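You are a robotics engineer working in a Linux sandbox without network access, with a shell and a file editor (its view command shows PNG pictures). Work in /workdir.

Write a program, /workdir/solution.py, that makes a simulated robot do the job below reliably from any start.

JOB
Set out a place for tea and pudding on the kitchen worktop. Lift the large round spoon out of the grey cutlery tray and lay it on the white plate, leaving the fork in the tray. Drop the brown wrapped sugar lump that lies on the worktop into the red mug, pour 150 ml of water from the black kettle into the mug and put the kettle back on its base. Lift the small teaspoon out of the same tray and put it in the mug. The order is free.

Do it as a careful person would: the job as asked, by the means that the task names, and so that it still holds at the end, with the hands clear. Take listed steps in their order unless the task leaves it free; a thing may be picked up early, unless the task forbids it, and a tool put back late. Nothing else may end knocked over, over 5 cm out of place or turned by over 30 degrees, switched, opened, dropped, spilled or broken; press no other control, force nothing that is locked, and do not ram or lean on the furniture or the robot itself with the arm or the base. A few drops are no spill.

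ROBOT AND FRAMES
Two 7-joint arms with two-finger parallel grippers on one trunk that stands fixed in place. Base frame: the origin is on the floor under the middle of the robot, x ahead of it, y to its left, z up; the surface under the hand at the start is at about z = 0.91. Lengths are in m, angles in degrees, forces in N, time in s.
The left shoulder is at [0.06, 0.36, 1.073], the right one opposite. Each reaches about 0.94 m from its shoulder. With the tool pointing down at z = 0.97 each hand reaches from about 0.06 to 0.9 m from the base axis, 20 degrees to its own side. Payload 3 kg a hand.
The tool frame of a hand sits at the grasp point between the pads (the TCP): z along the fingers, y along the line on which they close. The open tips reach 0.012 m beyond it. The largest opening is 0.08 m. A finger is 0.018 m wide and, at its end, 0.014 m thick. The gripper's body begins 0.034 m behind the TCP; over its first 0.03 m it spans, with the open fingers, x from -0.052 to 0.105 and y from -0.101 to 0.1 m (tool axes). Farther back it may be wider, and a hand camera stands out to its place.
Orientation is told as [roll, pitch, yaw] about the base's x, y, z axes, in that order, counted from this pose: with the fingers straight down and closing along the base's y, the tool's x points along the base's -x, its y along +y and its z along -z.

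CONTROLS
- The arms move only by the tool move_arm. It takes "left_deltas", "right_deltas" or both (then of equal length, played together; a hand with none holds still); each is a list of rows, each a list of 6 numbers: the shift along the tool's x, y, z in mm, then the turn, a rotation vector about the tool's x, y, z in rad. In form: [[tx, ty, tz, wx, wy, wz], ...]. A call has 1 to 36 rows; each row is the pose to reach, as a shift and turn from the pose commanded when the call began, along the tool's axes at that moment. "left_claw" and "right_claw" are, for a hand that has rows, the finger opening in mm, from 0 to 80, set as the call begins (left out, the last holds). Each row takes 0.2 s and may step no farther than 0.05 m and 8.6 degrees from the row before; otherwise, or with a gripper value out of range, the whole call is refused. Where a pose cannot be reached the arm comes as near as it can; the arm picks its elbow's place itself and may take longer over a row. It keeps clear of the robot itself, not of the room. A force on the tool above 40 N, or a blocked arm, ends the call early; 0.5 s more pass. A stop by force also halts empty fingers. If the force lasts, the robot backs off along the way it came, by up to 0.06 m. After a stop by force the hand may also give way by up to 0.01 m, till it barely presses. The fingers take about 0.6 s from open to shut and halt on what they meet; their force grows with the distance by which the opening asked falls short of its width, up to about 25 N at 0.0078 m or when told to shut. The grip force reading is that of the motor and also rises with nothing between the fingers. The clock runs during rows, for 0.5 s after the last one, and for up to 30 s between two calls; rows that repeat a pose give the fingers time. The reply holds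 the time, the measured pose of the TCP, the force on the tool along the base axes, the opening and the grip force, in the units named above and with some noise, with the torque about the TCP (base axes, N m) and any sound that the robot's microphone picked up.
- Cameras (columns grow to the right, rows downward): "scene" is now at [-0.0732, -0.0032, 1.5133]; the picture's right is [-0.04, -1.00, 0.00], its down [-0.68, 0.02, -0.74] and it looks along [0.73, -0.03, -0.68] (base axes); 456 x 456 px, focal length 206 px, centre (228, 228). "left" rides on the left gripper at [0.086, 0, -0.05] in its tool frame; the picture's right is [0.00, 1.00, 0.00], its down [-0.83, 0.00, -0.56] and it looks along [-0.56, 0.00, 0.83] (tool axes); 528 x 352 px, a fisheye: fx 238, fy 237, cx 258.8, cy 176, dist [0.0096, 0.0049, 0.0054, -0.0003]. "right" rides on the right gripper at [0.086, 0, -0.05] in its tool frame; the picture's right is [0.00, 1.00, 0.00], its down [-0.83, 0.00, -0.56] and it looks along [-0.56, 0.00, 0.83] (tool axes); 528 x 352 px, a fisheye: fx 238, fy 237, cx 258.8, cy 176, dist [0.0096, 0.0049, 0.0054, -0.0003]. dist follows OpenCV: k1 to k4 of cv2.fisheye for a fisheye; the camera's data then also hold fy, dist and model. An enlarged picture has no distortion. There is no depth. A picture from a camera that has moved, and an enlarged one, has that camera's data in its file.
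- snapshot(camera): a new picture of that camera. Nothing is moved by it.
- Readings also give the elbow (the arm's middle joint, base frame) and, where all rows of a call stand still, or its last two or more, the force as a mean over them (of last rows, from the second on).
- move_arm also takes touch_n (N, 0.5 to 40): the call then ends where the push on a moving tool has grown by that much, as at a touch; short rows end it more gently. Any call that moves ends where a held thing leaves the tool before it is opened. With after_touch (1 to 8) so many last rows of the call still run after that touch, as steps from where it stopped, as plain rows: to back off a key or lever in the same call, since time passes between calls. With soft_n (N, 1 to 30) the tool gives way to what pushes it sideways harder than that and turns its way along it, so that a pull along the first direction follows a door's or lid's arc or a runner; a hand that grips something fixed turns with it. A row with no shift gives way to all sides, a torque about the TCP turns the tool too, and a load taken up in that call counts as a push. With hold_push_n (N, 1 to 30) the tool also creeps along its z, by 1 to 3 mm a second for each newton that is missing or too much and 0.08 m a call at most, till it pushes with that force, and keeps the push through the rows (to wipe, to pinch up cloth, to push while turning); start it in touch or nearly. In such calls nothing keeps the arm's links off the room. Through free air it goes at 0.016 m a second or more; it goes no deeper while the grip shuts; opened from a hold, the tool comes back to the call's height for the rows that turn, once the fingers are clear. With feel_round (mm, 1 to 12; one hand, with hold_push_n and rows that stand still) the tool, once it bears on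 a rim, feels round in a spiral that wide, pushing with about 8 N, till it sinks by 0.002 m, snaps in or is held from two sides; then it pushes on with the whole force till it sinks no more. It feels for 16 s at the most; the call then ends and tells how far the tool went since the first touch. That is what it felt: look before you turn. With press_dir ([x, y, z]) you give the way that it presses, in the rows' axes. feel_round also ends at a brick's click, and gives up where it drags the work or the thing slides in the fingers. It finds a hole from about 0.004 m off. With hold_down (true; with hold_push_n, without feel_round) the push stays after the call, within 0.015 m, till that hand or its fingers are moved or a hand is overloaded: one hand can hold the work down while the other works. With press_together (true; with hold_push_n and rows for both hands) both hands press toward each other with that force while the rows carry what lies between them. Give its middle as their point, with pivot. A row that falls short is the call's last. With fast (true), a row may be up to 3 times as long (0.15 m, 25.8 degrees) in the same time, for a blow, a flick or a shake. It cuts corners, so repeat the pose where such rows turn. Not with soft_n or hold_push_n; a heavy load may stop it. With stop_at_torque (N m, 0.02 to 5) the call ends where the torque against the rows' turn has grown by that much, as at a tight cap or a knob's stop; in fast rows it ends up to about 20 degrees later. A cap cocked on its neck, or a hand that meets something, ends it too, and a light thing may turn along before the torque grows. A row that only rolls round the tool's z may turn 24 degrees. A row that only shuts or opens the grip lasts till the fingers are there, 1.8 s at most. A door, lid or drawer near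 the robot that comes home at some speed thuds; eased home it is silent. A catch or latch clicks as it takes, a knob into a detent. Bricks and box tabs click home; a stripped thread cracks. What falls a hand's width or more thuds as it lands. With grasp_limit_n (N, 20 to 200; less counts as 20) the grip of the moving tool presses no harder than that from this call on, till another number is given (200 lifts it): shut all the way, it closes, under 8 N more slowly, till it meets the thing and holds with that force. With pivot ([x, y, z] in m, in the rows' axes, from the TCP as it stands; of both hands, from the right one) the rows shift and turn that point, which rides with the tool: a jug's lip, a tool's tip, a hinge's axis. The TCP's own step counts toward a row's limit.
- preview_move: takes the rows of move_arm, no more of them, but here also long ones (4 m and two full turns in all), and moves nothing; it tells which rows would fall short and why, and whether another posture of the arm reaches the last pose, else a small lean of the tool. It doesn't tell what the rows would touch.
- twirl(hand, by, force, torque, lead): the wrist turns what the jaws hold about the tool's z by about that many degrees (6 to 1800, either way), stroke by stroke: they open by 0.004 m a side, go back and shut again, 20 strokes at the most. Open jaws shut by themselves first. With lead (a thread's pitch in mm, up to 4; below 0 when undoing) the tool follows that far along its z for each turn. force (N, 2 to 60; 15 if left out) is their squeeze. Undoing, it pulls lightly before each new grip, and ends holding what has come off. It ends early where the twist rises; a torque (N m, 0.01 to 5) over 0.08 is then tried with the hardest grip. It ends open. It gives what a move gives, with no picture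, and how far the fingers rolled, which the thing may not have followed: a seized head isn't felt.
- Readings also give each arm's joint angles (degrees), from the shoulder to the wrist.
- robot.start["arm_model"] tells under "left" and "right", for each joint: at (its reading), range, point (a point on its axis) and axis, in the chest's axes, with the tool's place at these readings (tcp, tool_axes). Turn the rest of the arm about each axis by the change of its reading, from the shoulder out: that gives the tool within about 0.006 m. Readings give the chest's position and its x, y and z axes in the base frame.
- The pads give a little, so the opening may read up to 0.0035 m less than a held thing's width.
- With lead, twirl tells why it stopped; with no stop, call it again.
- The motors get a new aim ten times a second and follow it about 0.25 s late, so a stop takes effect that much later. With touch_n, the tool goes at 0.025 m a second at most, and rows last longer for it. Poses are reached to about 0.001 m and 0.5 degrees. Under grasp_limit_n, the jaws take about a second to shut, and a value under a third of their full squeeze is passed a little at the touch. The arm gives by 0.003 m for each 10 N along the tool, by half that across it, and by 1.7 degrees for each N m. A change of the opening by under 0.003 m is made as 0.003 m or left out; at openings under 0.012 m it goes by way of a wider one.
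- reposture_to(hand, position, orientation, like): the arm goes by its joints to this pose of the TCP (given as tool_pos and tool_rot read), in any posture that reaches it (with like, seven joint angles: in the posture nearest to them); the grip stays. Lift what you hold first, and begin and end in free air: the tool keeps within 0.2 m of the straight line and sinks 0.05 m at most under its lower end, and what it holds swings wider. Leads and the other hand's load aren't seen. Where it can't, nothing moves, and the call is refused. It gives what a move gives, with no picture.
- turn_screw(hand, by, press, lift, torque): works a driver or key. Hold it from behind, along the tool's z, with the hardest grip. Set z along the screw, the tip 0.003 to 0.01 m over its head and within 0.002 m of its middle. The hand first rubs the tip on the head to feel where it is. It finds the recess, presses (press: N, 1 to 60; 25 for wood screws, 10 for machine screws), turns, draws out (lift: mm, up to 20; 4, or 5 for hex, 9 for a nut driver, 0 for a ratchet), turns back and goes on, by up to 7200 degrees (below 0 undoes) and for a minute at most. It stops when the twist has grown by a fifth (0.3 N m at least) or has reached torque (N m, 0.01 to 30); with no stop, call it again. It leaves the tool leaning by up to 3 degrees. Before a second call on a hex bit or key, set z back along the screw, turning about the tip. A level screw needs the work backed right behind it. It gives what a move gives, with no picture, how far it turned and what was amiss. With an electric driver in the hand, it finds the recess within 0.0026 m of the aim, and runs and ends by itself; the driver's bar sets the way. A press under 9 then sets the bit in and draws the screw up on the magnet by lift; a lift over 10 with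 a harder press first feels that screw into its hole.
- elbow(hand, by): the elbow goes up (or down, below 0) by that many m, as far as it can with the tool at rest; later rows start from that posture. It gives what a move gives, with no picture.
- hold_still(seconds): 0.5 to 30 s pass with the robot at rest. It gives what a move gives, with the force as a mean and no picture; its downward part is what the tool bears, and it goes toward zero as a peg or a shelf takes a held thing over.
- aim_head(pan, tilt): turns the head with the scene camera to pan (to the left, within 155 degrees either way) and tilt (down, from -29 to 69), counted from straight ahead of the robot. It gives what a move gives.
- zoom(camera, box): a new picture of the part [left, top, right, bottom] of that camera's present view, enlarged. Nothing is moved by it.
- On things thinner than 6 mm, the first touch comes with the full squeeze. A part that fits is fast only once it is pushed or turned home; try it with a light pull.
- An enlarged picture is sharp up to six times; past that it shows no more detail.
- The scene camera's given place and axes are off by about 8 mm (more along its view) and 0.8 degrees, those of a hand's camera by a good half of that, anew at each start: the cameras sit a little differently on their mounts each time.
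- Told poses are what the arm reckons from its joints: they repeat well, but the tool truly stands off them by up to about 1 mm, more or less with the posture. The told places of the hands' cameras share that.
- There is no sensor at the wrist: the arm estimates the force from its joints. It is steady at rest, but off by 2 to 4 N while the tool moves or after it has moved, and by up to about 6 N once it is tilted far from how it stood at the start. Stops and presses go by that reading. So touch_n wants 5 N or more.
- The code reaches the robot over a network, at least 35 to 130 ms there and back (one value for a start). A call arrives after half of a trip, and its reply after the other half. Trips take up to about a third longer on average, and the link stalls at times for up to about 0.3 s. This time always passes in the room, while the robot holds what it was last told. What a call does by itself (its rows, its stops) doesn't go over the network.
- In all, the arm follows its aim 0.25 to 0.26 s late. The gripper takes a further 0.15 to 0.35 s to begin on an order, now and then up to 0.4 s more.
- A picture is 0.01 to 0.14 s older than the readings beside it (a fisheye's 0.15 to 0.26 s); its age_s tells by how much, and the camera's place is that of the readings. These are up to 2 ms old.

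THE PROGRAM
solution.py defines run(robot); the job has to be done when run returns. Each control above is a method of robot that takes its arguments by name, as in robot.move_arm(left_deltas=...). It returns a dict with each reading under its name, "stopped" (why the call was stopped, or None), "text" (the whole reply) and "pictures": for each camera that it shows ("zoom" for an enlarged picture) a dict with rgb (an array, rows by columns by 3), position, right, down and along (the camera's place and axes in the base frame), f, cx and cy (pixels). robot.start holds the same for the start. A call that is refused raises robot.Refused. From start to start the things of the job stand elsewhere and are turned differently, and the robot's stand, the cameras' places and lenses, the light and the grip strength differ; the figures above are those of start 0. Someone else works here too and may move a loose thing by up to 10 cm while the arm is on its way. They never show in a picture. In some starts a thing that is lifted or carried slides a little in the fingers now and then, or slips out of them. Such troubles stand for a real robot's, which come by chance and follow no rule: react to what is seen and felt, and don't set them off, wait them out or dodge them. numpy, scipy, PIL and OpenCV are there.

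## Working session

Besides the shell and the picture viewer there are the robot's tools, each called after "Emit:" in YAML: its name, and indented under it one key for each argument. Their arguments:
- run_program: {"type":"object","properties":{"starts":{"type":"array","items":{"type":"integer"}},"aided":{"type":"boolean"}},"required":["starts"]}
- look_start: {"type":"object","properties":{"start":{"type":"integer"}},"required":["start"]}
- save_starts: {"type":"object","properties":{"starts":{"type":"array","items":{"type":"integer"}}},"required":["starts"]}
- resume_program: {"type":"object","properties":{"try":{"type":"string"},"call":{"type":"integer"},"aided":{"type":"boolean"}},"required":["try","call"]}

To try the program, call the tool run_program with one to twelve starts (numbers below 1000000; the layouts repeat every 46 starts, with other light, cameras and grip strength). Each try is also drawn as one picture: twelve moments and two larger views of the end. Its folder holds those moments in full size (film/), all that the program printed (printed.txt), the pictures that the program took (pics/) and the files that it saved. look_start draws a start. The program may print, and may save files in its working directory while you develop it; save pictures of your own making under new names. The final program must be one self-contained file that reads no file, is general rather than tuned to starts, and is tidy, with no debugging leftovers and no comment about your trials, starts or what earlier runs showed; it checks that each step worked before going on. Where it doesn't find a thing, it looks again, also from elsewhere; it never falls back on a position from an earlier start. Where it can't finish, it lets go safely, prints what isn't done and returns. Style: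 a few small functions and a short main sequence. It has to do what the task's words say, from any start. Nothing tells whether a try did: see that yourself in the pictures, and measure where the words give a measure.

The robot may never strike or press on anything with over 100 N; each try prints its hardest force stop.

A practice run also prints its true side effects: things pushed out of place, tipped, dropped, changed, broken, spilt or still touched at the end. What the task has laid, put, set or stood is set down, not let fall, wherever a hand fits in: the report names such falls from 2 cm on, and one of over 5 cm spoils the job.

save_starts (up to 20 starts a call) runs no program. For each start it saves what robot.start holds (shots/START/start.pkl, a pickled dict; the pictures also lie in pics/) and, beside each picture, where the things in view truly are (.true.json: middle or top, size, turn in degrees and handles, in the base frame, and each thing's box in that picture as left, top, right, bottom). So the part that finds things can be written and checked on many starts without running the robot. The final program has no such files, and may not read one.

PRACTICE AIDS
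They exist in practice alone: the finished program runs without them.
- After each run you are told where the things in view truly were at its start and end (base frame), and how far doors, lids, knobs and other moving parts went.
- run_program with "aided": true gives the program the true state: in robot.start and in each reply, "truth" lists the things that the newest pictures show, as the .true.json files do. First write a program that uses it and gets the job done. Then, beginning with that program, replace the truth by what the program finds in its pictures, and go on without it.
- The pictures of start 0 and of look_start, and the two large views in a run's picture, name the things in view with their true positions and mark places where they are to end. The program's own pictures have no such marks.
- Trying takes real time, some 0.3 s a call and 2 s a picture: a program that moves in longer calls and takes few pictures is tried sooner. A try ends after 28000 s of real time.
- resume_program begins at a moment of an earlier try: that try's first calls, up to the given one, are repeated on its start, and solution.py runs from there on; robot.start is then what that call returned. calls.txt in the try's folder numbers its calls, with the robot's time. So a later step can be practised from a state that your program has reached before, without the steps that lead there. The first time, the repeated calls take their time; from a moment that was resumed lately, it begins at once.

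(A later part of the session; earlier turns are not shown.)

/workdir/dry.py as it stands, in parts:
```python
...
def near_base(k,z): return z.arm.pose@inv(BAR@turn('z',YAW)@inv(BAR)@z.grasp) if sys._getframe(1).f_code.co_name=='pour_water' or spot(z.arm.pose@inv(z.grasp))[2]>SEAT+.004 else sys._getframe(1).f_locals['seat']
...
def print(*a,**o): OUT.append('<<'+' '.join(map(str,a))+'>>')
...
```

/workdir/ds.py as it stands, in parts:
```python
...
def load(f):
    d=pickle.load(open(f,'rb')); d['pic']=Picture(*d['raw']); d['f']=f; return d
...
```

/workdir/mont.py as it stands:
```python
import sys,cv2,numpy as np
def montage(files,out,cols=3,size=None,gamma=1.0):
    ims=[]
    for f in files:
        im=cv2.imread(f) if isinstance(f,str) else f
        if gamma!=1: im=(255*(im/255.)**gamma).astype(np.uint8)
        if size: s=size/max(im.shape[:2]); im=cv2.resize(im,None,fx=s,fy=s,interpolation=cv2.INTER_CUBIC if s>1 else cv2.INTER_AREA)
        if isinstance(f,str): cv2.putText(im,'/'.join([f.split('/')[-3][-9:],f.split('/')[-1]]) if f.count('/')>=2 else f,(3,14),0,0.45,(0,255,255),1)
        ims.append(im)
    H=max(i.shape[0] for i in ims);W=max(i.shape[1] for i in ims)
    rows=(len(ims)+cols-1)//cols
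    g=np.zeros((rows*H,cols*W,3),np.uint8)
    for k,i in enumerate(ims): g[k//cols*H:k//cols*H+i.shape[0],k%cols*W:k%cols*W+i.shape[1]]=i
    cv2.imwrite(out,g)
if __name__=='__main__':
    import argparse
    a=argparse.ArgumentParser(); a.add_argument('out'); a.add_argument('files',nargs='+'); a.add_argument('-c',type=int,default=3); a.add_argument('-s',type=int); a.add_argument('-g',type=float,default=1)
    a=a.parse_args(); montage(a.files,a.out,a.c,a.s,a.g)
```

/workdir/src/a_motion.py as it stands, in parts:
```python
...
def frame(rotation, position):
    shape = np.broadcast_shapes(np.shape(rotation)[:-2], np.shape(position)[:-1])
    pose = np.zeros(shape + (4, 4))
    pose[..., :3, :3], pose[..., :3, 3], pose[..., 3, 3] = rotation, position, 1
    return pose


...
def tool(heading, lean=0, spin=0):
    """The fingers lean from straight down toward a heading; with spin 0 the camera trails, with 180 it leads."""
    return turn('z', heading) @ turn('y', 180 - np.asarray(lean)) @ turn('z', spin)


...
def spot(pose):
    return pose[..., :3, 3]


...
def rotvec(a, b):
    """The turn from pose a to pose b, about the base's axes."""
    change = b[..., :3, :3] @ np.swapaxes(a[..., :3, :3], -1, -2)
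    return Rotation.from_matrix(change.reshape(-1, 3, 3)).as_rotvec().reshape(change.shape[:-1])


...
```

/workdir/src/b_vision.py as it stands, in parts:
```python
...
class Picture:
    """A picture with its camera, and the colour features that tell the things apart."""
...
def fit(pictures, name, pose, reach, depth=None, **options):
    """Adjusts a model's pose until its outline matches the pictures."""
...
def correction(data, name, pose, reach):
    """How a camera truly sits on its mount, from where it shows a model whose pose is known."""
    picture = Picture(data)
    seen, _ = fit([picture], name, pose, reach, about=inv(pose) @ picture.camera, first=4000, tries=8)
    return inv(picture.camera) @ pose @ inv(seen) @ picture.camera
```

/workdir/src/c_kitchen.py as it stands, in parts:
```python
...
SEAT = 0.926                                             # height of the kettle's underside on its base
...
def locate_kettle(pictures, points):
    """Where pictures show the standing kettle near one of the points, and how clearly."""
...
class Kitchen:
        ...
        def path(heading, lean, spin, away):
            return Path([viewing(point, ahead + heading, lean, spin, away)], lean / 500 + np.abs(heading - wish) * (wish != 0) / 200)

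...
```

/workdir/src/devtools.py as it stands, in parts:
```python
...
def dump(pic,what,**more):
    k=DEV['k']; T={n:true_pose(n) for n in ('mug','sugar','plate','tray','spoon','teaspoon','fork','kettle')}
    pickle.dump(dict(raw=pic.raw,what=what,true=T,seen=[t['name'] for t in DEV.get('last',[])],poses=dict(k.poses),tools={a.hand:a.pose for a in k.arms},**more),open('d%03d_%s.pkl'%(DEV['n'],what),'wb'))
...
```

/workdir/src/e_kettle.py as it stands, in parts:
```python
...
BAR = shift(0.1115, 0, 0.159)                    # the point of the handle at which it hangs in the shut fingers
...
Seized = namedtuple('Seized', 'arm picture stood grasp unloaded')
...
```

View /workdir/mine/m1.png

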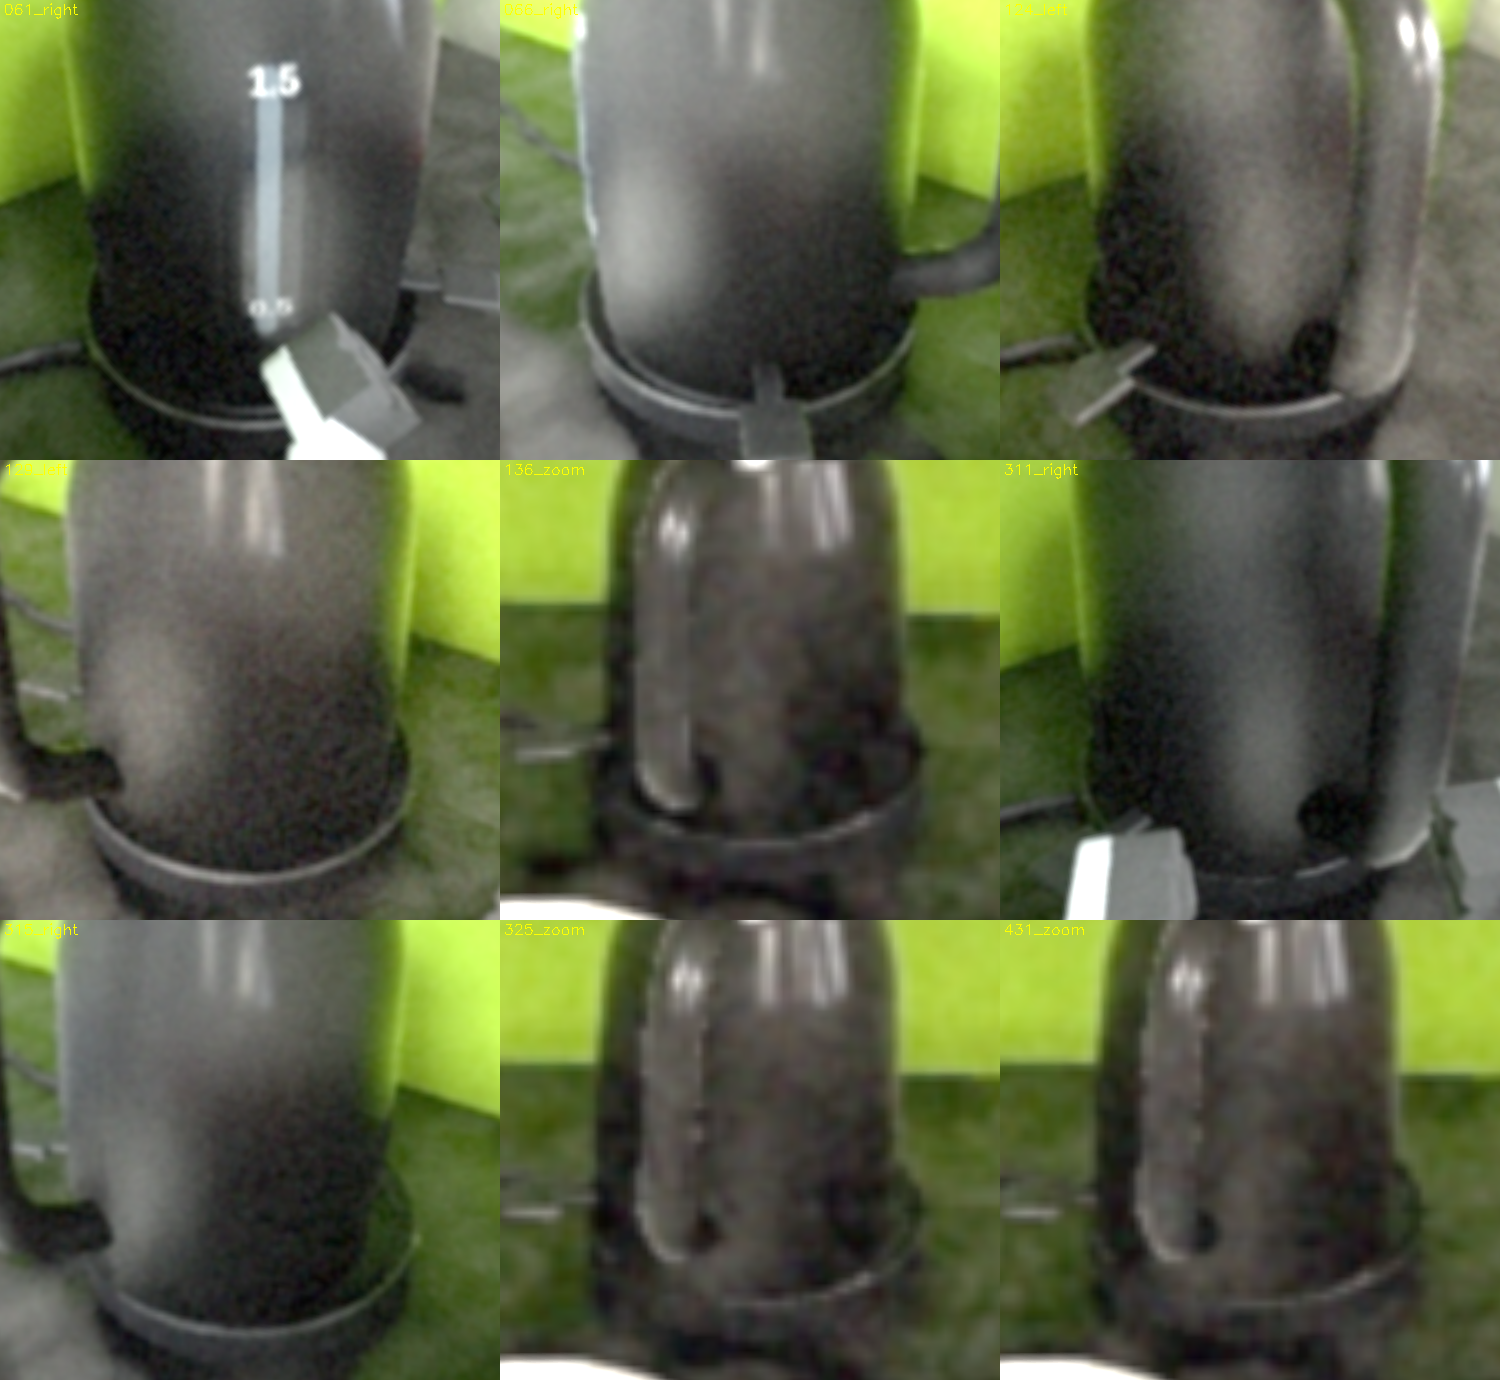

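```bash
cd /workdir && export OMP_NUM_THREADS=1 OPENBLAS_NUM_THREADS=1 && cat ds.py | head -20; sed -n 60,211p src/b_vision.py; sed -n 60,146p src/c_kitchen.py
```

```text
import glob,pickle,sys,time,numpy as np,cv2
from mont import montage
for f in ('a_motion','b_vision','c_kitchen','d_job','e_kettle'): exec(open(f'src/{f}.py').read())
np.set_printoptions(suppress=True,precision=1,linewidth=220)
def load(f):
    d=pickle.load(open(f,'rb')); d['pic']=Picture(*d['raw']); d['f']=f; return d
def draw(d,*marks,gamma=.7,size=1):
    im=(255*(np.float32(d['raw'][0]['rgb'])[...,::-1]/255)**gamma).astype(np.uint8); im=np.ascontiguousarray(cv2.resize(im,None,fx=size,fy=size))
    for name,pose,col in marks:
        if pose is None: continue
        pts=place(pose,d['pic'].outline(MODELS[name],pose)[0]) if isinstance(name,str) else place(pose,name)
        for u,v in d['pic'].project(pts): cv2.circle(im,(int((u+.5)*size),int((v+.5)*size)),1,col,-1)
    cv2.putText(im,d['f'][5:-4],(3,14),0,.45,(0,255,255),1); return im
def err(a,b):
    d=inv(b)@a; return spot(d)*1000,np.degrees(rotvec(np.eye(4),d))

JUG = joined(lathe(0, [(74.3, 20), (71.9, 75), (68.5, 136), (61, 166), (52.3, 189), (41.4, 203.4)]),
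             lathe(0, [(40.7, 205.8), (42.7, 207.8), (40, 210.3), (30, 212.9), (17, 215.2), (0, 217.9)]))
KNOB = lathe(-10, [(4.9, 219), (4.9, 223.9), (10.2, 227.7), (11.9, 231.2), (8, 235.4), (0, 236.2)])
HANDLE = tube(10.8, [(52, 193.7), (80, 193), (98.3, 187), (109.8, 173), (112, 156), (117.7, 90), (114.7, 66.5), (102, 52), (80, 40)])

# How a thing looks: the feature that is higher inside its outline than outside, the shape, whether that is a
# solid's surface or a fixed outline, how far (m) to both sides it is read, and the least score that counts as seen.
Model = namedtuple('Model', 'feature shape solid depth least')
MODELS = {
    'pads': Model('dark', joined(*[edge((0.009, side * 0.048, -0.0052), end, normal) for side in (-1, 1) for end, normal in (
        ((0.009, side * 0.048, 0.011), (0, side, 0)), ((-0.009, side * 0.048, -0.0052), (0, 0, -1)))]), False, 0.002, 0.6),
    'room': Model('dark', joined(edge((0, 0.01, TOP), (0, 0.75, TOP), (1, 0, 0), 40),
                                 edge((-0.58, 0, TOP), (-0.02, 0, TOP), (0, -1, 0), 40),
                                 edge((-0.61, 0.01, TOP - 0.03), (-0.61, 0.9, TOP - 0.03), (-1, 0, -1), 20)), False, 0.008, 0.2),
    'tray': Model('light', oblong(0.115, 0.1075, 0.03), False, 0.008, 0.4),
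    'plate': Model('light', ring(0.094, 0.021), False, 0.006, 0.55),
    'mug': Model('red', joined(ring(0.0356, RIM, -1), ring(0.0397, RIM), *[
        edge((0.047, side * 0.006, 0.07), (0.075, side * 0.006, 0.06), (0, side, 0)) for side in (-1, 1)]), False, 0.003, 0.38),
    'mug body': Model('red', lathe(0, [(30, 0), (39, 4), (39, 50), (39, 90)]), True, 0.012, 0.3),
    'mug inside': Model('light', ring(0.0356, RIM), False, 0.003, 0.4),
    'sugar': Model('brown', oblong(0.017, 0.011, 0.009), False, 0.005, 0.45),
    'spoon': Model('colour', cutlery(-0.094, 0.035, bowl(0.0655, 0.061, 0.037)), False, 0.003, 0.68),
    'teaspoon': Model('colour', cutlery(-0.0635, 0.025, bowl(0.046, 0.042, 0.025)), False, 0.003, 0.74),
    'fork': Model('colour', cutlery(-0.094, 0.031, TINES), False, 0.003, 0.68),
    'kettle': Model('colour', joined(JUG, KNOB, HANDLE), True, 0.002, 0.5),
    'kettle body': Model('dark', JUG, True, 0.006, 0.3),
}


# ---------------------------------------------------------------- pictures

class Picture:
    """A picture with its camera, and the colour features that tell the things apart."""

    def __init__(self, data, correction=np.eye(4)):
        axes = Rotation.from_matrix(np.transpose([data['right'], data['down'], data['along']])).as_matrix()
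        self.camera = frame(axes, data['position']) @ correction
        self.focus, self.centre = np.float32([data['f'], data.get('fy', data['f'])]), np.float32([data['cx'], data['cy']])
        self.dist = np.float32([*data['dist'][::-1], 1]) if data.get('model') == 'fisheye' else None
        self.rgb = cv2.GaussianBlur(np.float32(data['rgb']), (0, 0), 0.7)
        r, g, b = np.moveaxis(np.log(self.rgb + 12), -1, 0)
        red, yellow = (tint - np.median(tint[g < 5]) for tint in (r - g, g - b))
        brown = np.clip(12 * np.minimum(red - 0.06, yellow), 0, 2) * (ndimage.maximum_filter(red, 7) < 0.6)
        self.features = {'light': 2 * g, 'dark': -3 * g, 'red': np.clip(4 * red - 0.8, 0, 2), 'brown': brown,
                         'colour': np.stack([3 * g, 12 * (r - b), 12 * (g - b)], -1)}

    def project(self, points):
        x, y, z = np.tensordot(np.float32(self.camera[:3, :3]), np.float32(points - spot(self.camera)), (0, -1))
        aside = np.sqrt(x * x + y * y) + 1e-9
        angle = np.arctan2(aside, z)
        radius = np.tan(np.minimum(angle, 1.5)) if self.dist is None else angle * np.polyval(self.dist, angle ** 2)
        return np.stack([centre + focus * radius / aside * way for centre, focus, way in zip(self.centre, self.focus, (x, y))], -1)

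    def sample(self, image, points):
        """The image's values at a table of points of the room; NaN out of view."""
        return cv2.remap(image, self.project(points), None, cv2.INTER_LINEAR, borderValue=(np.nan,) * 4)

    def detail(self, blur):
        colour = self.features['colour'] * np.float32([1, 0.5, 0.5])
        return cv2.GaussianBlur(colour, (0, 0), blur) - cv2.GaussianBlur(colour, (0, 0), 5 + 2.5 * blur)

    def hide(self, feature, points):
        cv2.fillPoly(self.features[feature], [np.int32(self.project(points))], (np.nan,) * 3)

    def outline(self, model, pose):
        """A model's outline; for a solid, the points at which the camera's rays graze it."""
        points, normals = model.shape
        if not model.solid:
            return points, normals
        rays = points - spot(inv(pose) @ self.camera)
        away = np.linalg.norm(rays, axis=1)
        grazing = np.flatnonzero(np.abs((rays * normals).sum(1)) < 0.035 * away)
        pixels = self.project(place(pose, points[grazing]))
        kept = grazing[np.unique(pixels // (np.ptp(pixels, axis=0).max() / 90), axis=0, return_index=True)[1]]
        return points[kept], normals[kept] * away[kept, None] * 1000 / self.focus[0]

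    def skin(self, model, pose):
        """Evenly spread points of a solid's near side, with a fringe round its outline."""
        edge, outward = self.outline(model, pose)
        points = np.vstack([model.shape[0], edge + 0.002 * outward, edge + 0.004 * outward])
        points = points[np.argsort(np.linalg.norm(points - spot(inv(pose) @ self.camera), axis=1))]
        return points[np.unique(self.project(place(pose, points)) // 3, axis=0, return_index=True)[1]]

    def contrast(self, feature, outline, poses, depth):
        """For each pose of an outline, how clearly (up to 1) the feature drops across it."""
        points, normals = outline
        offsets = np.array([1, 0.4, 0.15])[:, None, None] * depth * normals
        inner, outer = (self.sample(self.features[feature], place(poses, (points + side * offsets).reshape(-1, 3))) for side in (-1, 1))
        step = inner - outer if inner.ndim == 2 else np.sqrt((inner - outer) ** 2 @ np.float32([1, 1, 1]))
        return np.nan_to_num(step / (0.7 + np.abs(step))).mean(1)


def varied(values):
    """Poses from rows of a shift along x, y, z (m) and turns about z, y, x (degrees)."""
    return frame(Rotation.from_euler('ZYX', values[:, 3:], degrees=True).as_matrix(), values[:, :3])


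def best(findings):
    return max(findings, key=lambda found: found[1])


def adjust(score, pose, reach, about=np.eye(4), first=600, rounds=22, tries=1):
    """The pose within reach (as for varied, about a point of the thing) that scores best, and its score.
    A search may settle on a lesser peak, so what matters much is given several tries."""
    reach = np.pad(np.array(reach, float), (0, 6 - len(reach)))
    values, merit = best(search(lambda values: score(pose @ about @ varied(values) @ inv(about)), -reach, reach, 150, rounds, first)
                         for _ in range(tries))
    return pose @ about @ varied(values[None])[0] @ inv(about), merit


def fit(pictures, name, pose, reach, depth=None, **options):
    """Adjusts a model's pose until its outline matches the pictures."""
    model = MODELS[name]
    outlines = [picture.outline(model, pose) for picture in pictures]

    def score(poses):
        return np.mean([picture.contrast(model.feature, outline, poses, depth or model.depth)
                        for picture, outline in zip(pictures, outlines)], 0)

    return adjust(score, pose, reach, **options)


def scan(picture, name, pose, reach, step):
    """Tries a flat outline at every step within reach (x, y) of a pose and at every turn, on a view from above.
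    Gives the pose whose outline runs best along the picture's edges, and a score that is 1 at best."""
    model = MODELS[name]
    points, normals = model.shape
    margin = int(np.linalg.norm(points[:, :2], axis=1).max() / step) + 2
    nx, ny = (int(side / step) for side in reach)
    x, y = np.mgrid[-nx - margin:nx + margin + 1, -ny - margin:ny + margin + 1] * step
    plan = picture.sample(picture.features[model.feature], place(pose, np.stack([x, y, 0 * x + np.median(points[:, 2])], -1)))
    slope = sum(unit * ndimage.gaussian_filter(np.atleast_3d(plan), (1, 1, 0), order) for unit, order in ((1, (1, 0, 0)), (1j, (0, 1, 0))))
    power = plan.ndim - 1                        # the slopes of a colour are squared, since their sign tells nothing
    field = np.nan_to_num((-slope) ** power).sum(-1)
    field = np.complex64(field / (np.abs(field) + 0.1 ** power))
    found = []
    for angle in np.linspace(0, 360, 4 * margin, endpoint=False):
        spots, across = moved(turn('z', angle), model.shape)
        cells, weights = np.int32(np.round(spots[:, :2] / step)) + margin, np.complex64((across @ (1, -1j, 0)) ** power)
        scores = sum(field[i:i + 2 * nx + 1, j:j + 2 * ny + 1] * weight for (i, j), weight in zip(cells, weights)).real / len(cells)
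        i, j = np.unravel_index(scores.argmax(), scores.shape)
        found.append((scores[i, j], (i - nx) * step, (j - ny) * step, angle))
    merit, x, y, angle = max(found)
    return pose @ shift(x, y) @ turn('z', angle), merit


def correction(data, name, pose, reach):
    """How a camera truly sits on its mount, from where it shows a model whose pose is known."""
    picture = Picture(data)
    seen, _ = fit([picture], name, pose, reach, about=inv(pose) @ picture.camera, first=4000, tries=8)
    return inv(picture.camera) @ pose @ inv(seen) @ picture.camera
        self.corrections['scene'] = correction(self.snapshot('scene'), 'room', self.poses['room'], (0, 0, 0, 2, 2, 2))
        return True

    def snapshot(self, camera):
        self.readings.update(self.robot.hold_still(seconds=0.5))
        return self.robot.snapshot(camera=camera)['pictures'][camera]

    def photo(self, camera, points=None):
        """A picture taken at rest; with points, enlarged to the part that shows them."""
        picture = Picture(self.snapshot(camera), self.corrections[camera])
        if points is None:
            return picture
        pixels, size = picture.project(points), picture.rgb.shape[1::-1]
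        box = np.clip([pixels.min(0) - 8, pixels.max(0) + 8], [(0, 0), (30, 30)], [np.subtract(size, 30), size])
        return Picture(self.robot.zoom(camera=camera, box=box.ravel().astype(int).tolist())['pictures']['zoom'], self.corrections[camera])

    def park(self):
        for arm in self.arms:
            arm.park()

    def survey(self):
        """Parks the arms and finds the things roughly, with the head. A closer measure is kept as long as it agrees."""
        self.park()
        room = self.poses['room']
        picture = self.photo('scene', place(room, [(x, y, z) for x in (-0.61, 0) for y in (0, 0.85) for z in (TOP, TOP + 0.2)]))
        middle, reach = room @ shift(-0.3, 0.45, TOP), (0.3, 0.45)
        found = {name: scan(picture, name, middle, reach, 0.0025) for name in ('plate', 'tray', 'sugar')}
        found['mug'] = scan(picture, 'mug inside', fit([picture], 'mug body', middle, reach, first=6000)[0], (0.08, 0.08), 0.003)
        if 'kettle' not in self.poses:
            found['kettle'] = locate_kettle([picture], place(room, [(x, y, 0) for x in (-0.45, -0.21) for y in (0.15, 0.35, 0.55, 0.75)]))
        for name, (pose, score) in found.items():
            if score > MODELS[name].least and (name not in self.poses or apart(pose, self.poses[name]) > 0.025):
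                self.poses[name] = pose

    def sees(self, picture, name, near=None, reach=0.13):
        """Measures a thing in a close picture, near a point or its last place. Tells whether it is there."""
        pose, score = locate(picture, name, spot(self.poses[name]) if near is None else near, reach)
        if score > MODELS[name].least:
            self.poses[name] = pose
        return score > MODELS[name].least

    def stays(self, picture, name):
        """Tells whether a thing is still in its place. It may be partly hidden, and glare may wash the sugar's colour out."""
        if name == 'mug' and spot(picture.camera)[2] < TOP + RIM + 0.06:
            return fit([picture], 'mug body', self.poses[name], (0.005, 0.005), 0.005)[1] > 0.37
        slack = 0.016 if name == 'sugar' else 0.009
        here, anywhere = (locate(picture, name, spot(self.poses[name]), reach)[1] for reach in (slack, 0.12))
        return here > max(0.15, anywhere - 0.15) or name == 'sugar' and anywhere < MODELS[name].least

    def choose(self, task, path, bounds, but=(), effort=2, busy=None):
        """Plans a family of paths for both arms, or onward for the busy one, and tries harder while the best is poor.
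        Gives its values, its first posture and its arm."""
        plans = []
        for more in (1, 2, 4):
            plans += [(arm, *arm.plan(path, bounds, arm is busy, but, effort * more)) for arm in ([busy] if busy else self.arms)]
            arm, merit, values, q = best(plans)
            if merit > 1.2:
                break
        if merit < 0:
            raise Failed(f'no arm can {task}')
        return values, q, arm

    def view(self, point, headings=(-180, 180), leans=(0, 30), aways=(0.2, 0.26), wish=0):
        """Brings a hand's camera before a point, looking as nearly along the wished heading as it can. Gives its picture."""
        ahead = heading_of(self.poses['room'])

        def path(heading, lean, spin, away):
            return Path([viewing(point, ahead + heading, lean, spin, away)], lean / 500 + np.abs(heading - wish) * (wish != 0) / 200)

        _, q, arm = self.choose('get a view', path, [headings, leans, (-180, 180), aways], effort=0.6)
        arm.travel(q)
        return self.photo(arm.hand)

    def find(self, name, hint=None):
        """Looks closely at where a thing (or the one that hints at it) was last seen, then all over the worktop. Gives the picture."""
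        known = [spot(self.poses[thing]) for thing in (name, hint) if thing in self.poses]
        sweep = place(self.poses['room'], [(x, y, TOP) for x in (-0.49, -0.3) for y in (0.14, 0.38, 0.62)])
        for point in [*known, *sweep]:
            try:
                picture = self.view(point + (0, 0, 0.07 * (name == 'mug')))
            except Failed:
                continue
            if self.sees(picture, name, point, 0.15):
                if hint in self.poses:
                    self.sees(picture, hint, reach=0.022)
                return picture
        raise Failed(f'the {name} is nowhere to be seen')
```

```bash
cd /workdir && sed -n 1,46p src/a_motion.py; sed -n 262,391p src/a_motion.py; sed -n 1,78p src/d_job.py; cat build.sh
```

```text
import warnings
from collections import namedtuple
from itertools import accumulate

import cv2
import numpy as np
from numpy.linalg import inv
from scipy import ndimage
from scipy.interpolate import PchipInterpolator
from scipy.spatial.transform import Rotation

warnings.filterwarnings('ignore', 'Gimbal lock')

RNG = np.random.default_rng(0)
TOP = 0.91                                       # height of the worktop
RIM = 0.092                                      # height of the mug

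# Obstacles as boxes (x from, to, y from, to, z from, to, rounding of the upright edges) in the frame of what is named first.
# The room's origin lies under the worktop's back right corner, with x into the wall and y to the left.
BULK = {'room worktop': [(-0.61, 1, -2, 3, 0, TOP, 0)],
        'room walls': [(0, 1, -2, 3, 0, 3, 0), (-3, 1, 1.43, 3, 0, 3, 0)],
        'room cabinet': [(-0.595, 1, -2, 0, 0, 3, 0), (-0.635, 0, -2, -0.035, 0, 3, 0)],
        'room cupboards': [(-0.355, 1, -2, 3, 1.375, 3, 0), (-0.39, 0, 0.47, 0.5, 1.385, 1.62, 0), (-0.39, 0, 0.99, 1.14, 1.385, 1.62, 0)],
        'room tap': [(-0.3, 1, 0.95, 3, 0, 1.25, 0)],
        'head': [(-0.1, -0.1, 0, 0, 0, 1.65, 0.12)],
        'mug': [(0, 0, 0, 0, -1, 0.092, 0.04), (0.04, 0.072, 0, 0, -1, 0.08, 0.007)],
        'plate': [(0, 0, 0, 0, -1, 0.024, 0.095)],
        'handle': [(0.03, 0.055, 0, 0, 0.09, 0.117, 0.006)],          # the teaspoon's, where it stands out of the mug
        'sugar': [(-0.017, 0.017, -0.011, 0.011, -1, 0.022, 0)],
        'tray': [(-0.113, 0.113, y, y, -1, 0.03, 0.002) for y in (-0.106, 0, 0.106)]
        + [(x, x, -0.106, 0.106, -1, 0.03, 0.002) for x in (-0.113, 0.113)],
        'base': [(0, 0, 0, 0, -1, 0, 0.087)],
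        'kettle': [(0, 0, 0, 0, -1, 0.15, 0.075), (0, 0, 0, 0, -1, 0.215, 0.058), (-0.01, -0.01, 0, 0, -1, 0.238, 0.013),
                   (0.054, 0.054, -0.093, -0.093, -1, 0.03, 0.02)],
        'kettle handle': [(0.05, 0.12, 0, 0, -1, 0.205, 0.012)]}

# The gripper as balls (x, y, z, radius) in the tool frame: palm, body, side box, camera, its arm, flange.
GRIPPER = ([(0, y, -0.056, 0.023) for y in np.linspace(-0.08, 0.08, 7)]
           + [(0, y, -0.085, 0.029) for y in np.linspace(-0.075, 0.075, 5)]
           + [(-0.036, 0, -0.055, 0.024), (0.092, 0, -0.063, 0.022), (0.055, 0, -0.078, 0.012), (0, 0, -0.13, 0.048)])


# Poses of the tool, one array of candidates for each stop, and the loads (points in the tool frame) taken on at some stops.
Path = namedtuple('Path', 'poses cost loads', defaults=(0, {}))



        found, merit = search(score, low, high, 100, int(7 * effort), int(400 * effort))
        return merit, found[:-7], found[-7:]

    # moves

    def note(self, reply):
        self.readings.update(reply)
        for line in reply['text'].splitlines():
            if 'leant' in line:
                print(line)
        return reply['stopped']

    def reposture(self, pose, q):
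        angles = Rotation.from_matrix((pose @ tool(0))[:3, :3]).as_euler('xyz', degrees=True)
        return self.note(self.robot.reposture_to(hand=self.hand, position=spot(pose).tolist(), orientation=angles.tolist(), like=q.tolist()))

    def stretch(self, rows):
        """How many of the rows are safe in one call. The arm picks its postures itself, and strays from the foreseen ones as it goes."""
        postures = np.array(list(accumulate(rows, lambda q, pose: self.solve(pose, q, 3)[0], initial=self.q)))
        gaps = self.clearance(postures, self.load, ['kettle handle'])[0]
        strayed = 2.5e-4 * np.linalg.norm(postures[:-1] - postures[0], axis=1)
        log('FORESEE', self.hand, len(rows), gaps[0], gaps.min(), (gaps[1:] - strayed).min())
        return np.append(gaps[1:] - strayed < min(0.002, gaps[0] - 0.0005), True).argmax()

    def move(self, *poses, step=0.03, swing=6, rest=0, **options):
        """Straight moves through the poses, in rows no longer than step (m) and swing (degrees). Tells of a stop."""
        rows = [self.pose]
        for pose in poses:
            size = max(np.linalg.norm(spot(pose) - spot(rows[-1])) / step, np.degrees(np.linalg.norm(rotvec(rows[-1], pose))) / swing)
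            rows += between(rows[-1], pose, max(1, int(np.ceil(size))))
        rows = rows[1:] + rows[-1:] * rest
        while rows:
            count = self.stretch(rows[:36])
            if not count:
                return f'the {self.hand} arm has no room to go on'
            start, part, rows = self.pose, np.array(rows[:count]), rows[count:]
            local = inv(start) @ part
            options[f'{self.hand}_deltas'] = np.hstack([1000 * spot(local), rotvec(np.eye(4), local)]).tolist()
            stopped = self.note(self.robot.move_arm(**options))
            if self.trail is not None:
                self.trail += [start, *part[:np.linalg.norm(part - self.pose, axis=(1, 2)).argmin()]]
            if stopped:
                return stopped

    def go(self, *poses, **options):
        stopped = self.move(*poses, **options)
        if stopped:
            raise Failed(stopped)

    def touch(self, pose):
        """Feels its way to a pose, and eases off where it meets something. Tells whether it did."""
        stopped = self.move(pose, step=0.0015, swing=1, touch_n=6)
        if stopped:
            self.go(shift(z=0.0008) @ self.pose)
        return bool(stopped)

    def grip(self, opening):
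        """Sets the fingers (mm) and gives the width that they reach (m)."""
        stopped = self.note(self.robot.move_arm(**{f'{self.hand}_deltas': [[0] * 6] * 3, f'{self.hand}_claw': float(opening)}))
        self.load, self.trail = fingers(opening), None if opening else []
        if stopped and not opening:
            raise Failed(stopped)
        return self.read('width')

    def route(self, goal, shortest):
        """Postures that lead to the goal with room to spare: a tree of ways grows from each end until the two meet."""
        ends = np.array([self.q, goal])
        gaps = self.clearance(ends, self.load).min(0) - 0.006
        low, high = np.maximum(ends.min(0) - 70, self.low + 8), np.minimum(ends.max(0) + 70, self.high - 8)

        def free(a, b, room):
            q = np.linspace(a, b, 4 + int(np.abs(b - a).max() / 3), axis=-2)
            wanted = np.minimum(room, (gaps + np.linalg.norm(q[..., None, :] - ends, axis=-1) * 8e-4).min(-1))
            return (self.clearance(q, self.load).min(0) > wanted).all(-1)

        def nearest(tree, postures):
            tips = np.array([way[-1] for way in tree])
            index = np.linalg.norm(postures[:, None] - tips, axis=2).argmin(1)
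            return [tree[i] for i in index], tips[index]

        if shortest and free(*ends, 0.035):
            return [goal]
        trees = [[(end,)] for end in ends]
        for count, room in enumerate(np.linspace(0.035, 0.012, 200)):
            tree, aims = trees[count % 2], RNG.uniform(low, high, (30, 7))
            ways, tips = nearest(tree, aims)
            steps = tips + (aims - tips) * RNG.uniform(8, 45, (30, 1)) / np.linalg.norm(aims - tips, axis=1, keepdims=True)
            steps = np.clip(steps, self.low, self.high)
            grown = np.flatnonzero(free(tips, steps, room))
            tree += [(*ways[i], steps[i]) for i in grown]
            others, tips = nearest(trees[1 - count % 2], steps)
            for i in sorted(grown, key=lambda i: np.linalg.norm(steps[i] - tips[i]))[:3]:
                if free(steps[i], tips[i], room):
                    way, stops = np.array([*ways[i], steps[i], *others[i][::-1]])[::(-1) ** count], []
                    while len(way) > 1:
                        way = way[max(1, np.flatnonzero(free(way[0], way, room) & shortest).max(initial=0)):]
                        stops.append(way[0])
                    return stops
        raise Failed(f'the {self.hand} arm finds no free way')

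    def travel(self, goal):
        """Goes to a posture by the joints, in legs short enough for the arm to keep to the planned line."""
        self.other.park()
        self.parked = False
        for attempt in range(5):
            try:
                for stop in self.route(goal, attempt < 2):
                    for q in np.linspace(self.q, stop, 2 + int(np.abs(stop - self.q).max() // (30 if attempt else 70)))[1:]:
                        stopped = self.reposture(self.forward(q), q)
                        if stopped:
                            raise Failed(stopped)
                return
            except self.robot.Refused:
                continue
        raise Failed(f'the {self.hand} arm refuses its way')

    def park(self):
        if not self.parked:
            self.travel(self.rest)
            self.parked = True

    def clear_out(self):
        """Draws back from the cupboards, and goes to rest beside the trunk, out of the other arm's way and the head's view."""
        self.go(shift(*self.poses['room'][:3, :2] @ (-0.07, 0.025)) @ self.pose, step=0.02)
        side = 1 if self.hand == 'left' else -1
        _, _, rest = self.plan(lambda x, y, z, heading: Path([shift(x, side * y, z) @ tool(heading)], (x - y + 0.5) / 4),
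                               [(0.25, 0.4), (0.25, 0.55), (1.2, 1.3), (-40, 40)])
        self.travel(rest)
        self.rest, self.parked = rest, True


# ---------------------------------------------------------------- taking and bringing

BOW = [(-0.12, 0.12), (-0.12, 0.12)]                     # how far a carry may stray from the straight line


def hop(start, goal, bow):
    """Poses that lead from the start to the goal along a bowed line."""
    return [shift(*np.multiply(bow, np.sin(np.pi * share))) @ blend(start, goal, share) for share in np.linspace(0, 1, 8)]


def on_tips(lean):
    """The tool's pose over a point that its fingertips just touch."""
    return shift(z=0.0114 * np.cos(np.radians(lean)) + 0.009 * np.abs(np.sin(np.radians(lean)))) @ tool(0, lean)


# How to handle a thing. grasp(*values) gives the tool's pose in the thing's frame and a cost; delivery(start, grasp, *values)
# gives the way to a stop with a view of the target, the rest of the way and a cost. Each has the bounds of its values.
Handling = namedtuple('Handling', 'name target opening widths hull grasp grasp_bounds delivery delivery_bounds')


def carrying(how, start, grasp, values):
    way, rest, cost = how.delivery(start, grasp, *values)
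    detour = sum(np.linalg.norm(spot(b) - spot(a), axis=-1) for a, b in zip(way, way[1:])) - apart(way[0], way[-1])
    hull = place(inv(grasp), how.hull)
    loads = {0: np.concatenate([hull, np.broadcast_to(fingers(0), hull.shape[:-2] + fingers(0).shape)], -2), len(way): fingers(0)}
    return Path(way + rest + [rest[-1] @ shift(z=-0.1)], cost + detour / 2, loads)


def passable(kitchen, how):
    """What is no obstacle to the handling of a thing: itself, and the plate if it lies there."""
    poses = kitchen.poses
    return [how.name] + ['plate'] * int('plate' in poses and apart(poses['plate'], poses[how.name]) < 0.085)


def take(kitchen, how):
    """Grips a thing in a way that lets the same arm deliver it. Gives that arm and the tool's pose in the thing's frame."""
    def path(*values):
        grasp, cost = how.grasp(*values[:len(how.grasp_bounds)])
        start = kitchen.poses[how.name] @ grasp
        onward = carrying(how, start, grasp, values[len(how.grasp_bounds):])
        loads = {0: fingers(how.opening), **{stop + 3: load for stop, load in onward.loads.items()}}
        return Path([start @ shift(z=-0.1), start @ shift(z=-0.035), start] + onward.poses, cost + onward.cost, loads)

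    values, q, arm = kitchen.choose(f'handle the {how.name}', path, how.grasp_bounds + how.delivery_bounds, passable(kitchen, how))
    *approach, start = path(*values).poses[:3]
    arm.travel(q)
    arm.grip(how.opening)
    for pose in approach:
        arm.go(pose, step=0.015)
        if not kitchen.stays(kitchen.photo(arm.hand), how.name):
            raise Failed(f'the {how.name} has been moved')
    arm.touch(start)
    if not how.widths[0] < arm.grip(0) < how.widths[1]:
        raise Failed(f'the fingers missed the {how.name}')
    return arm, inv(kitchen.poses[how.name]) @ arm.pose


def bring(kitchen, how, arm, grasp):
    """Carries the held thing until the target is seen where the plan expects it. Gives the rest of the way."""
    for _ in range(4):
        values, *_ = kitchen.choose(f'carry the {how.name} on', lambda *values: carrying(how, arm.pose, grasp, values),
                                    how.delivery_bounds, passable(kitchen, how), 1, arm)
        way, rest, _ = how.delivery(arm.pose, grasp, *values)
        arm.go(*way, step=0.02)
        if arm.read('width') < how.widths[0]:
            raise Failed(f'the {how.name} has slipped out')
        picture = kitchen.photo(arm.hand)
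        if how.target is None or kitchen.stays(picture, how.target):
            return rest
        if not kitchen.sees(picture, how.target):
            break
    raise Failed(f'the {how.target} has been moved')


def release(arm, opening, back=0.1):
    arm.grip(opening)
#!/bin/bash
# usage: build.sh [extra text | final]
cd /workdir
if [ "$1" = final ]; then cat src/[a-f]_*.py | grep -vE '^ +log\(' > solution.py; else cat src/[a-f]_*.py src/devtools.py > solution.py; echo "$1" >> solution.py; fi
python3 -m py_compile solution.py && wc -l solution.py
```

```bash
cd /workdir && export OMP_NUM_THREADS=1 OPENBLAS_NUM_THREADS=1 && cat > kseat.py <<'E'
from ds import *
import json,os
import ds; ds.log=lambda *a:None
def raw(f):
    d=json.load(open(f[:-4]+'.json')); d['rgb']=cv2.imread(f)[...,::-1]; return d
NOM=frame(Rotation.from_matrix(np.transpose([(0,1,0),(-.8274,0,-.5616),(-.5616,0,.8274)])).as_matrix(),(.086,0,-.05))
T={322:(.86,-.035,.833,-.019,155),323:(.71,-.085,.681,-.076,164),324:(.86,-.135,.829,-.125,163),325:(.86,.065,.823,.075,167),326:(.76,-.135,.731,-.118,151),327:(.76,-.335,.75,-.305,112),328:(.7742,.5831,.754,.56,-132),329:(.91,.015,.888,.025,161),330:(.81,-.035,.78,-.029,168),331:(.71,-.285,.683,-.271,144),332:(.86,-.035,.83,-.034,172),333:(.86,-.035,.832,-.022,152)}
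class O: pass
def data(s):
    run=f'runs/059_start{s}'; fs=sorted(glob.glob(run+'/pics/*.png')); cf=f'/tmp/corr{s}.pkl'
    if not os.path.exists(cf):
        C={}
        for h in ('left','right'):
            d=raw(run+f'/pics/000_{h}.png'); C[h]=correction(d,'pads',Picture(d).camera@inv(NOM),(0.014,0.014,0.02,2))
        pickle.dump(C,open(cf,'wb'))
    C=pickle.load(open(cf,'rb'))
    def P(i):
        d=raw(fs[i]); p=Picture(d,C[fs[i].split('_')[-1][:-4]]); p.tool=Picture(d).camera@inv(NOM); p.f=fs[i]; return p
    zs=[i for i,f in enumerate(fs) if 'zoom' in f and 'scene' not in fs[i-1]]
    sc=[i for i,f in enumerate(fs) if 'scene' in f]; a=max(i for i in sc if i<zs[0]); b=min(i for i in sc if i>zs[-1])
    return P,a,b,zs,fs
if __name__=='__main__':
  for s in map(int,sys.argv[1:] or T):
    P,a,b,zs,fs=data(s); base=np.array([*T[s][:2],SEAT]); off=lambda p:1000*(spot(p)-base)
    tilt=lambda p:np.degrees(p[:2,2])
    t=np.radians(T[s][4]); print(s,'true end',1000*(np.array(T[s][2:4])-.0296*np.array([np.cos(t),np.sin(t)])-base[:2]))
    ps=[P(a-2),P(a-1)]; pre,sc=locate_kettle(ps,[base]); fr,sc2=fit(ps,'kettle',pre,(.01,.01,.01,3,5,5)); print('  pre  ',off(pre),round(sc,2),'free',off(fr),tilt(fr),round(sc2,2))
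    pic=P(a+2); stood,_=fit([pic],'kettle',pre,(.002,.002,0,8),.005,about=BAR); stood,sc=fit([pic],'kettle',stood,(.002,.002,.003,2),about=BAR); print('  stood',off(stood),round(sc,2))
    arm=O(); arm.hand='x'; seized=Seized(arm,pic,stood,inv(stood)@pic.tool,0)
    for i in [a+3,*range(zs[-1]+1,b-2)]:
        k=O(); p=P(i); arm.pose=p.tool; k.photo=lambda h:p; n=near_base(k,seized); print('  near ',os.path.basename(p.f),off(n),tilt(n),'yaw in hand',np.degrees(rotvec(p.tool@inv(seized.grasp),n)))
    ps=[P(b-2),P(b-1)]; post,sc=locate_kettle(ps,[base]); fr,sc2=fit(ps,'kettle',post,(.01,.01,.01,3,5,5)); print('  post ',off(post),round(sc,2),'free',off(fr),tilt(fr),round(sc2,2),flush=True)
E
time python3 kseat.py
```

```text
322 true end [-0.2  3.5]
  pre   [-1.2  4.6  0. ] 0.65 free [-2.4  1.   1.5] [0.3 0.5] 0.66
  stood [0.6 4.1 0.2] 0.53
  near  144_right.png [-2.8  4.7 49.1] [ 0.7 -0.3] yaw in hand [ 0.3  0.7 -0.4]
  near  229_right.png [ 6.8 -3.7 56.9] [-2.2  1.6] yaw in hand [-0.8 -1.5 -1.3]
  near  232_right.png [ 1.2  5.3 15.2] [-0.2 -0.1] yaw in hand [-0.8 -1.1 -1.4]
  near  236_right.png [2.5 4.  1.3] [-0.8 -0.1] yaw in hand [-0.8 -1.4 -1.4]
  post  [0.2 5.8 0. ] 0.65 free [-0.3  6.6  0. ] [ 0.2 -0.4] 0.65
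323 true end [-0.5  0.8]
  pre   [-1.9  0.5  0. ] 0.63 free [-0.9  0.7  1.2] [-0.6  0. ] 0.64
  stood [-0.4  0.5  0.6] 0.56
  near  125_right.png [-9.3 -6.8 51.9] [2.3 1. ] yaw in hand [-0.7  3.  -2.9]
  near  221_right.png [ -3.3 -15.7  47.6] [-0.7  0.6] yaw in hand [ -0.7   3.1 -11.2]
  near  224_right.png [-0.1 -0.5 15.2] [-0.   0.1] yaw in hand [ -1.2   3.1 -11.3]
  near  228_right.png [-0.3  0.5 -0.5] [-0.3  0.2] yaw in hand [ -1.    3.4 -11.4]
  post  [-2.2 -0.9  0. ] 0.69 free [-3.  -1.8 -0.2] [0.5 0.4] 0.69
324 true end [-2.7  1.3]
  pre   [-5.7 -1.3  0. ] 0.65 free [-5.  -3.  -0.2] [-0.2  0.9] 0.65
  stood [-4.7 -0.6 -1.1] 0.54
  near  138_right.png [-9.3 -0.1 46.2] [ 1.  -0.1] yaw in hand [ 0.1  0.8 -0.7]
  near  232_right.png [-4.1 -5.5 50. ] [-0.7  0.6] yaw in hand [-1.1 -1.3 -2.5]
  near  235_right.png [-4.1 -1.5 14.2] [-0.1  0.2] yaw in hand [-1.  -1.4 -2.6]
  near  240_right.png [-3.9  0.2 -0.8] [-0.2 -0.2] yaw in hand [-0.9 -1.8 -2.5]
  post  [-6.5 -1.   0. ] 0.65 free [-8.2 -5.4 -0.7] [0.9 1.9] 0.66
325 true end [-8.2  3.3]
  pre   [-7.1 -1.   0. ] 0.65 free [-5.2 -2.   0.9] [-0.9  0.4] 0.65
  stood [-3.7 -0.4  0.1] 0.55
  near  152_right.png [-9.  19.8 50.1] [ 2.6 -3.7] yaw in hand [3.7 3.1 5.1]
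  near  296_right.png [18.7 12.3 51.3] [-6.4  1.4] yaw in hand [ 0.9 -2.4 13.5]
  near  300_right.png [-0.3  0.2 15.8] [-1.1 -0.1] yaw in hand [ 2.5 -3.5 13.7]
  near  304_right.png [-3.3 -0.7  3.8] [-0.3  0.3] yaw in hand [ 1.7 -3.  13.5]
  post  [-9.1  5.6  0. ] 0.55 free [-11.8   8.2   4.3] [ 1.5 -2.1] 0.63
326 true end [-3.1  2.6]
  pre   [-4.7  4.   0. ] 0.67 free [-2.7  4.  -1. ] [-0.8  0.1] 0.68
  stood [-4.8  2.3 -0.4] 0.53
  near  118_right.png [-8.4  4.6 47.4] [ 1.2 -0.7] yaw in hand [ 0.3  1.3 -0.2]
  near  213_right.png [-2.5 -0.1 51. ] [-1.2  0.4] yaw in hand [-1.  -1.3 -0.7]
  near  216_right.png [-3.3  2.  15.9] [0.  0.1] yaw in hand [-0.9 -1.2 -0.7]
  near  220_right.png [-2.6  3.9  1.7] [-0.8 -0.3] yaw in hand [-0.8 -1.9 -0.9]
  post  [-4.7  3.4  0. ] 0.67 free [-10.1  -1.8  -0.4] [1.9 0.8] 0.67
327 true end [1.1 2.6]
  pre   [2.5 5.8 0. ] 0.68 free [3.9 5.1 1.5] [-0.7  0.2] 0.7
  stood [3.2 6.  3. ] 0.5
  near  172_right.png [-4.1  6.6 56.5] [ 1.3 -0.6] yaw in hand [ 1.1  1.3 -1.7]
  near  264_right.png [-0.7  4.  49.4] [-1.1 -0.6] yaw in hand [ 2.   0.2 -5.6]
  near  268_right.png [ 3.3  2.9 19.6] [-0.1  1. ] yaw in hand [ 1.4 -0.1 -5.9]
  near  272_right.png [3.5 5.9 2.1] [-0.3  0.2] yaw in hand [ 1.1  0.1 -6. ]
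  post  [0.2 5.5 0. ] 0.7 free [1.5 5.6 1.9] [-0.8 -0.3] 0.71
328 true end [-0.4 -1.1]
  pre   [-2.  -2.3  0. ] 0.67 free [-1.6  0.5  2.1] [ 0.1 -1.5] 0.68
  stood [ 0.6 -3.7 -0.3] 0.56
  near  118_left.png [-5.4 -5.8 47.1] [1.4 1.2] yaw in hand [-1.   1.5  0.8]
  near  213_left.png [ 5.7  1.3 54.4] [-1.8 -1.9] yaw in hand [ 1.7 -0.9  1.2]
  near  216_left.png [ 0.9 -2.9 15. ] [-0.1 -0.1] yaw in hand [ 1.6 -0.7  1.2]
  near  220_left.png [ 1.8 -2.5  0.8] [-0.8 -0.9] yaw in hand [ 2.3 -1.3  1.2]
  post  [-1.9 -1.   0. ] 0.64 free [-1.3  1.6  1.5] [-0.2 -1.2] 0.65
329 true end [6.  0.4]
  pre   [3.1 0.3 0. ] 0.63 free [ 3.9 -2.5  0.1] [-0.8  0.6] 0.63
  stood [ 5.9 -0.5  0.7] 0.55
  near  127_right.png [ 4.5  3.9 52.4] [ 1.4 -1.1] yaw in hand [1.2 1.6 1.6]
  near  230_right.png [ 6.  -0.5 47.7] [-0.3  0.2] yaw in hand [0.6 0.9 1.2]
  near  233_right.png [ 6.5 -0.6 15.9] [-0.2  0.2] yaw in hand [0.5 0.9 1.2]
  near  238_right.png [ 6.8 -1.4  0.6] [-0.6  0.3] yaw in hand [0.4 0.8 1.2]
  post  [ 5.3 -2.   0. ] 0.64 free [ 5.1 -5.6  1.6] [-0.2  1.6] 0.65
330 true end [-1.  -0.2]
  pre   [-2.9  4.1  0. ] 0.62 free [-0.5  4.1  3. ] [-0.9 -0.5] 0.65
  stood [-2.1  2.3 -1.6] 0.53
  near  132_right.png [-7.1  2.6 47.7] [ 1.2 -0. ] yaw in hand [ 0.1  0.9 -0.3]
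  near  217_right.png [ 1.7 -2.8 51.8] [-1.8  0.8] yaw in hand [-0.9 -2.  -1.5]
  near  221_right.png [-0.   2.7 14. ] [-0.4  0.1] yaw in hand [-0.7 -1.9 -1.4]
  near  225_right.png [-1.8  2.3 -0.9] [-0.2 -0.1] yaw in hand [-0.8 -1.7 -1.4]
  post  [-2.6  2.3  0. ] 0.62 free [-3.   2.3  0.6] [ 0.3 -0.1] 0.62
331 true end [-3.1 -3.4]
  pre   [-2.8 -4.7  0. ] 0.66 free [-3.  -4.5  0.5] [ 0.2 -0.1] 0.66
  stood [-2.1 -5.6  1.7] 0.55
  near  153_right.png [-10.3  -6.   48.3] [2.1 0.1] yaw in hand [ 0.1  2.1 -0.5]
  near  246_right.png [  5.4 -12.3  56.1] [-2.5  1.3] yaw in hand [-1.6 -0.7 -1.9]
  near  249_right.png [ 0.1 -6.  17.2] [-0.7  0.3] yaw in hand [-1.5 -1.3 -1.8]
  near  253_right.png [ 1.1 -4.   1.8] [-0.8 -0.1] yaw in hand [-1.4 -1.2 -1.8]
  post  [-5.6 -0.9  0. ] 0.63 free [-4.7 -1.2  0.3] [-0.6  0.2] 0.63
332 true end [-0.7 -3.1]
  pre   [-4.2 -5.8  0. ] 0.65 free [-2.  -5.5  1.6] [-0.8  0.5] 0.66
  stood [-4.4 -3.6  1.4] 0.55
  near  153_right.png [-14.2 -13.7  53.2] [2.7 1.4] yaw in hand [-1.3  3.  -3.2]
  near  246_right.png [ -5.5 -16.3  45. ] [-0.8 -0.1] yaw in hand [ -1.    2.3 -10.1]
  near  249_right.png [-4.2 -2.5 16.3] [-0.1  0.1] yaw in hand [ -1.4   1.9 -10. ]
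  near  253_right.png [-2.8 -3.4  0.6] [-0.7 -0. ] yaw in hand [ -1.5   1.9 -10. ]
  post  [-3.  -1.9  0. ] 0.64 free [-0.1 -1.8  1.4] [-1.5 -0.1] 0.65
333 true end [-1.9 -0.9]
  pre   [-4.6 -0.8  0. ] 0.65 free [-5.4  0.3 -0.8] [ 0.4 -0.4] 0.65
  stood [-2.1 -2.3 -2.6] 0.5
  near  171_right.png [-5.5 -1.3 45.3] [ 0.9 -0.2] yaw in hand [ 0.3  0.7 -0.3]
  near  263_right.png [ 1.7 -4.5 53.8] [-2.1  1.4] yaw in hand [-1.3 -1.5 -1.2]
  near  267_right.png [-1.8 -3.9 12.7] [-0.1  0.5] yaw in hand [-1.3 -1.5 -1.1]
  near  271_right.png [-1.3 -1.8 -1.6] [-0.5 -0. ] yaw in hand [-1.3 -1.6 -1.2]
  post  [-4.8 -2.3  0. ] 0.63 free [-5.2 -2.5  0. ] [0.2 0.1] 0.63
real	3m6.201s
user	3m22.598s
sys	0m7.340s
```

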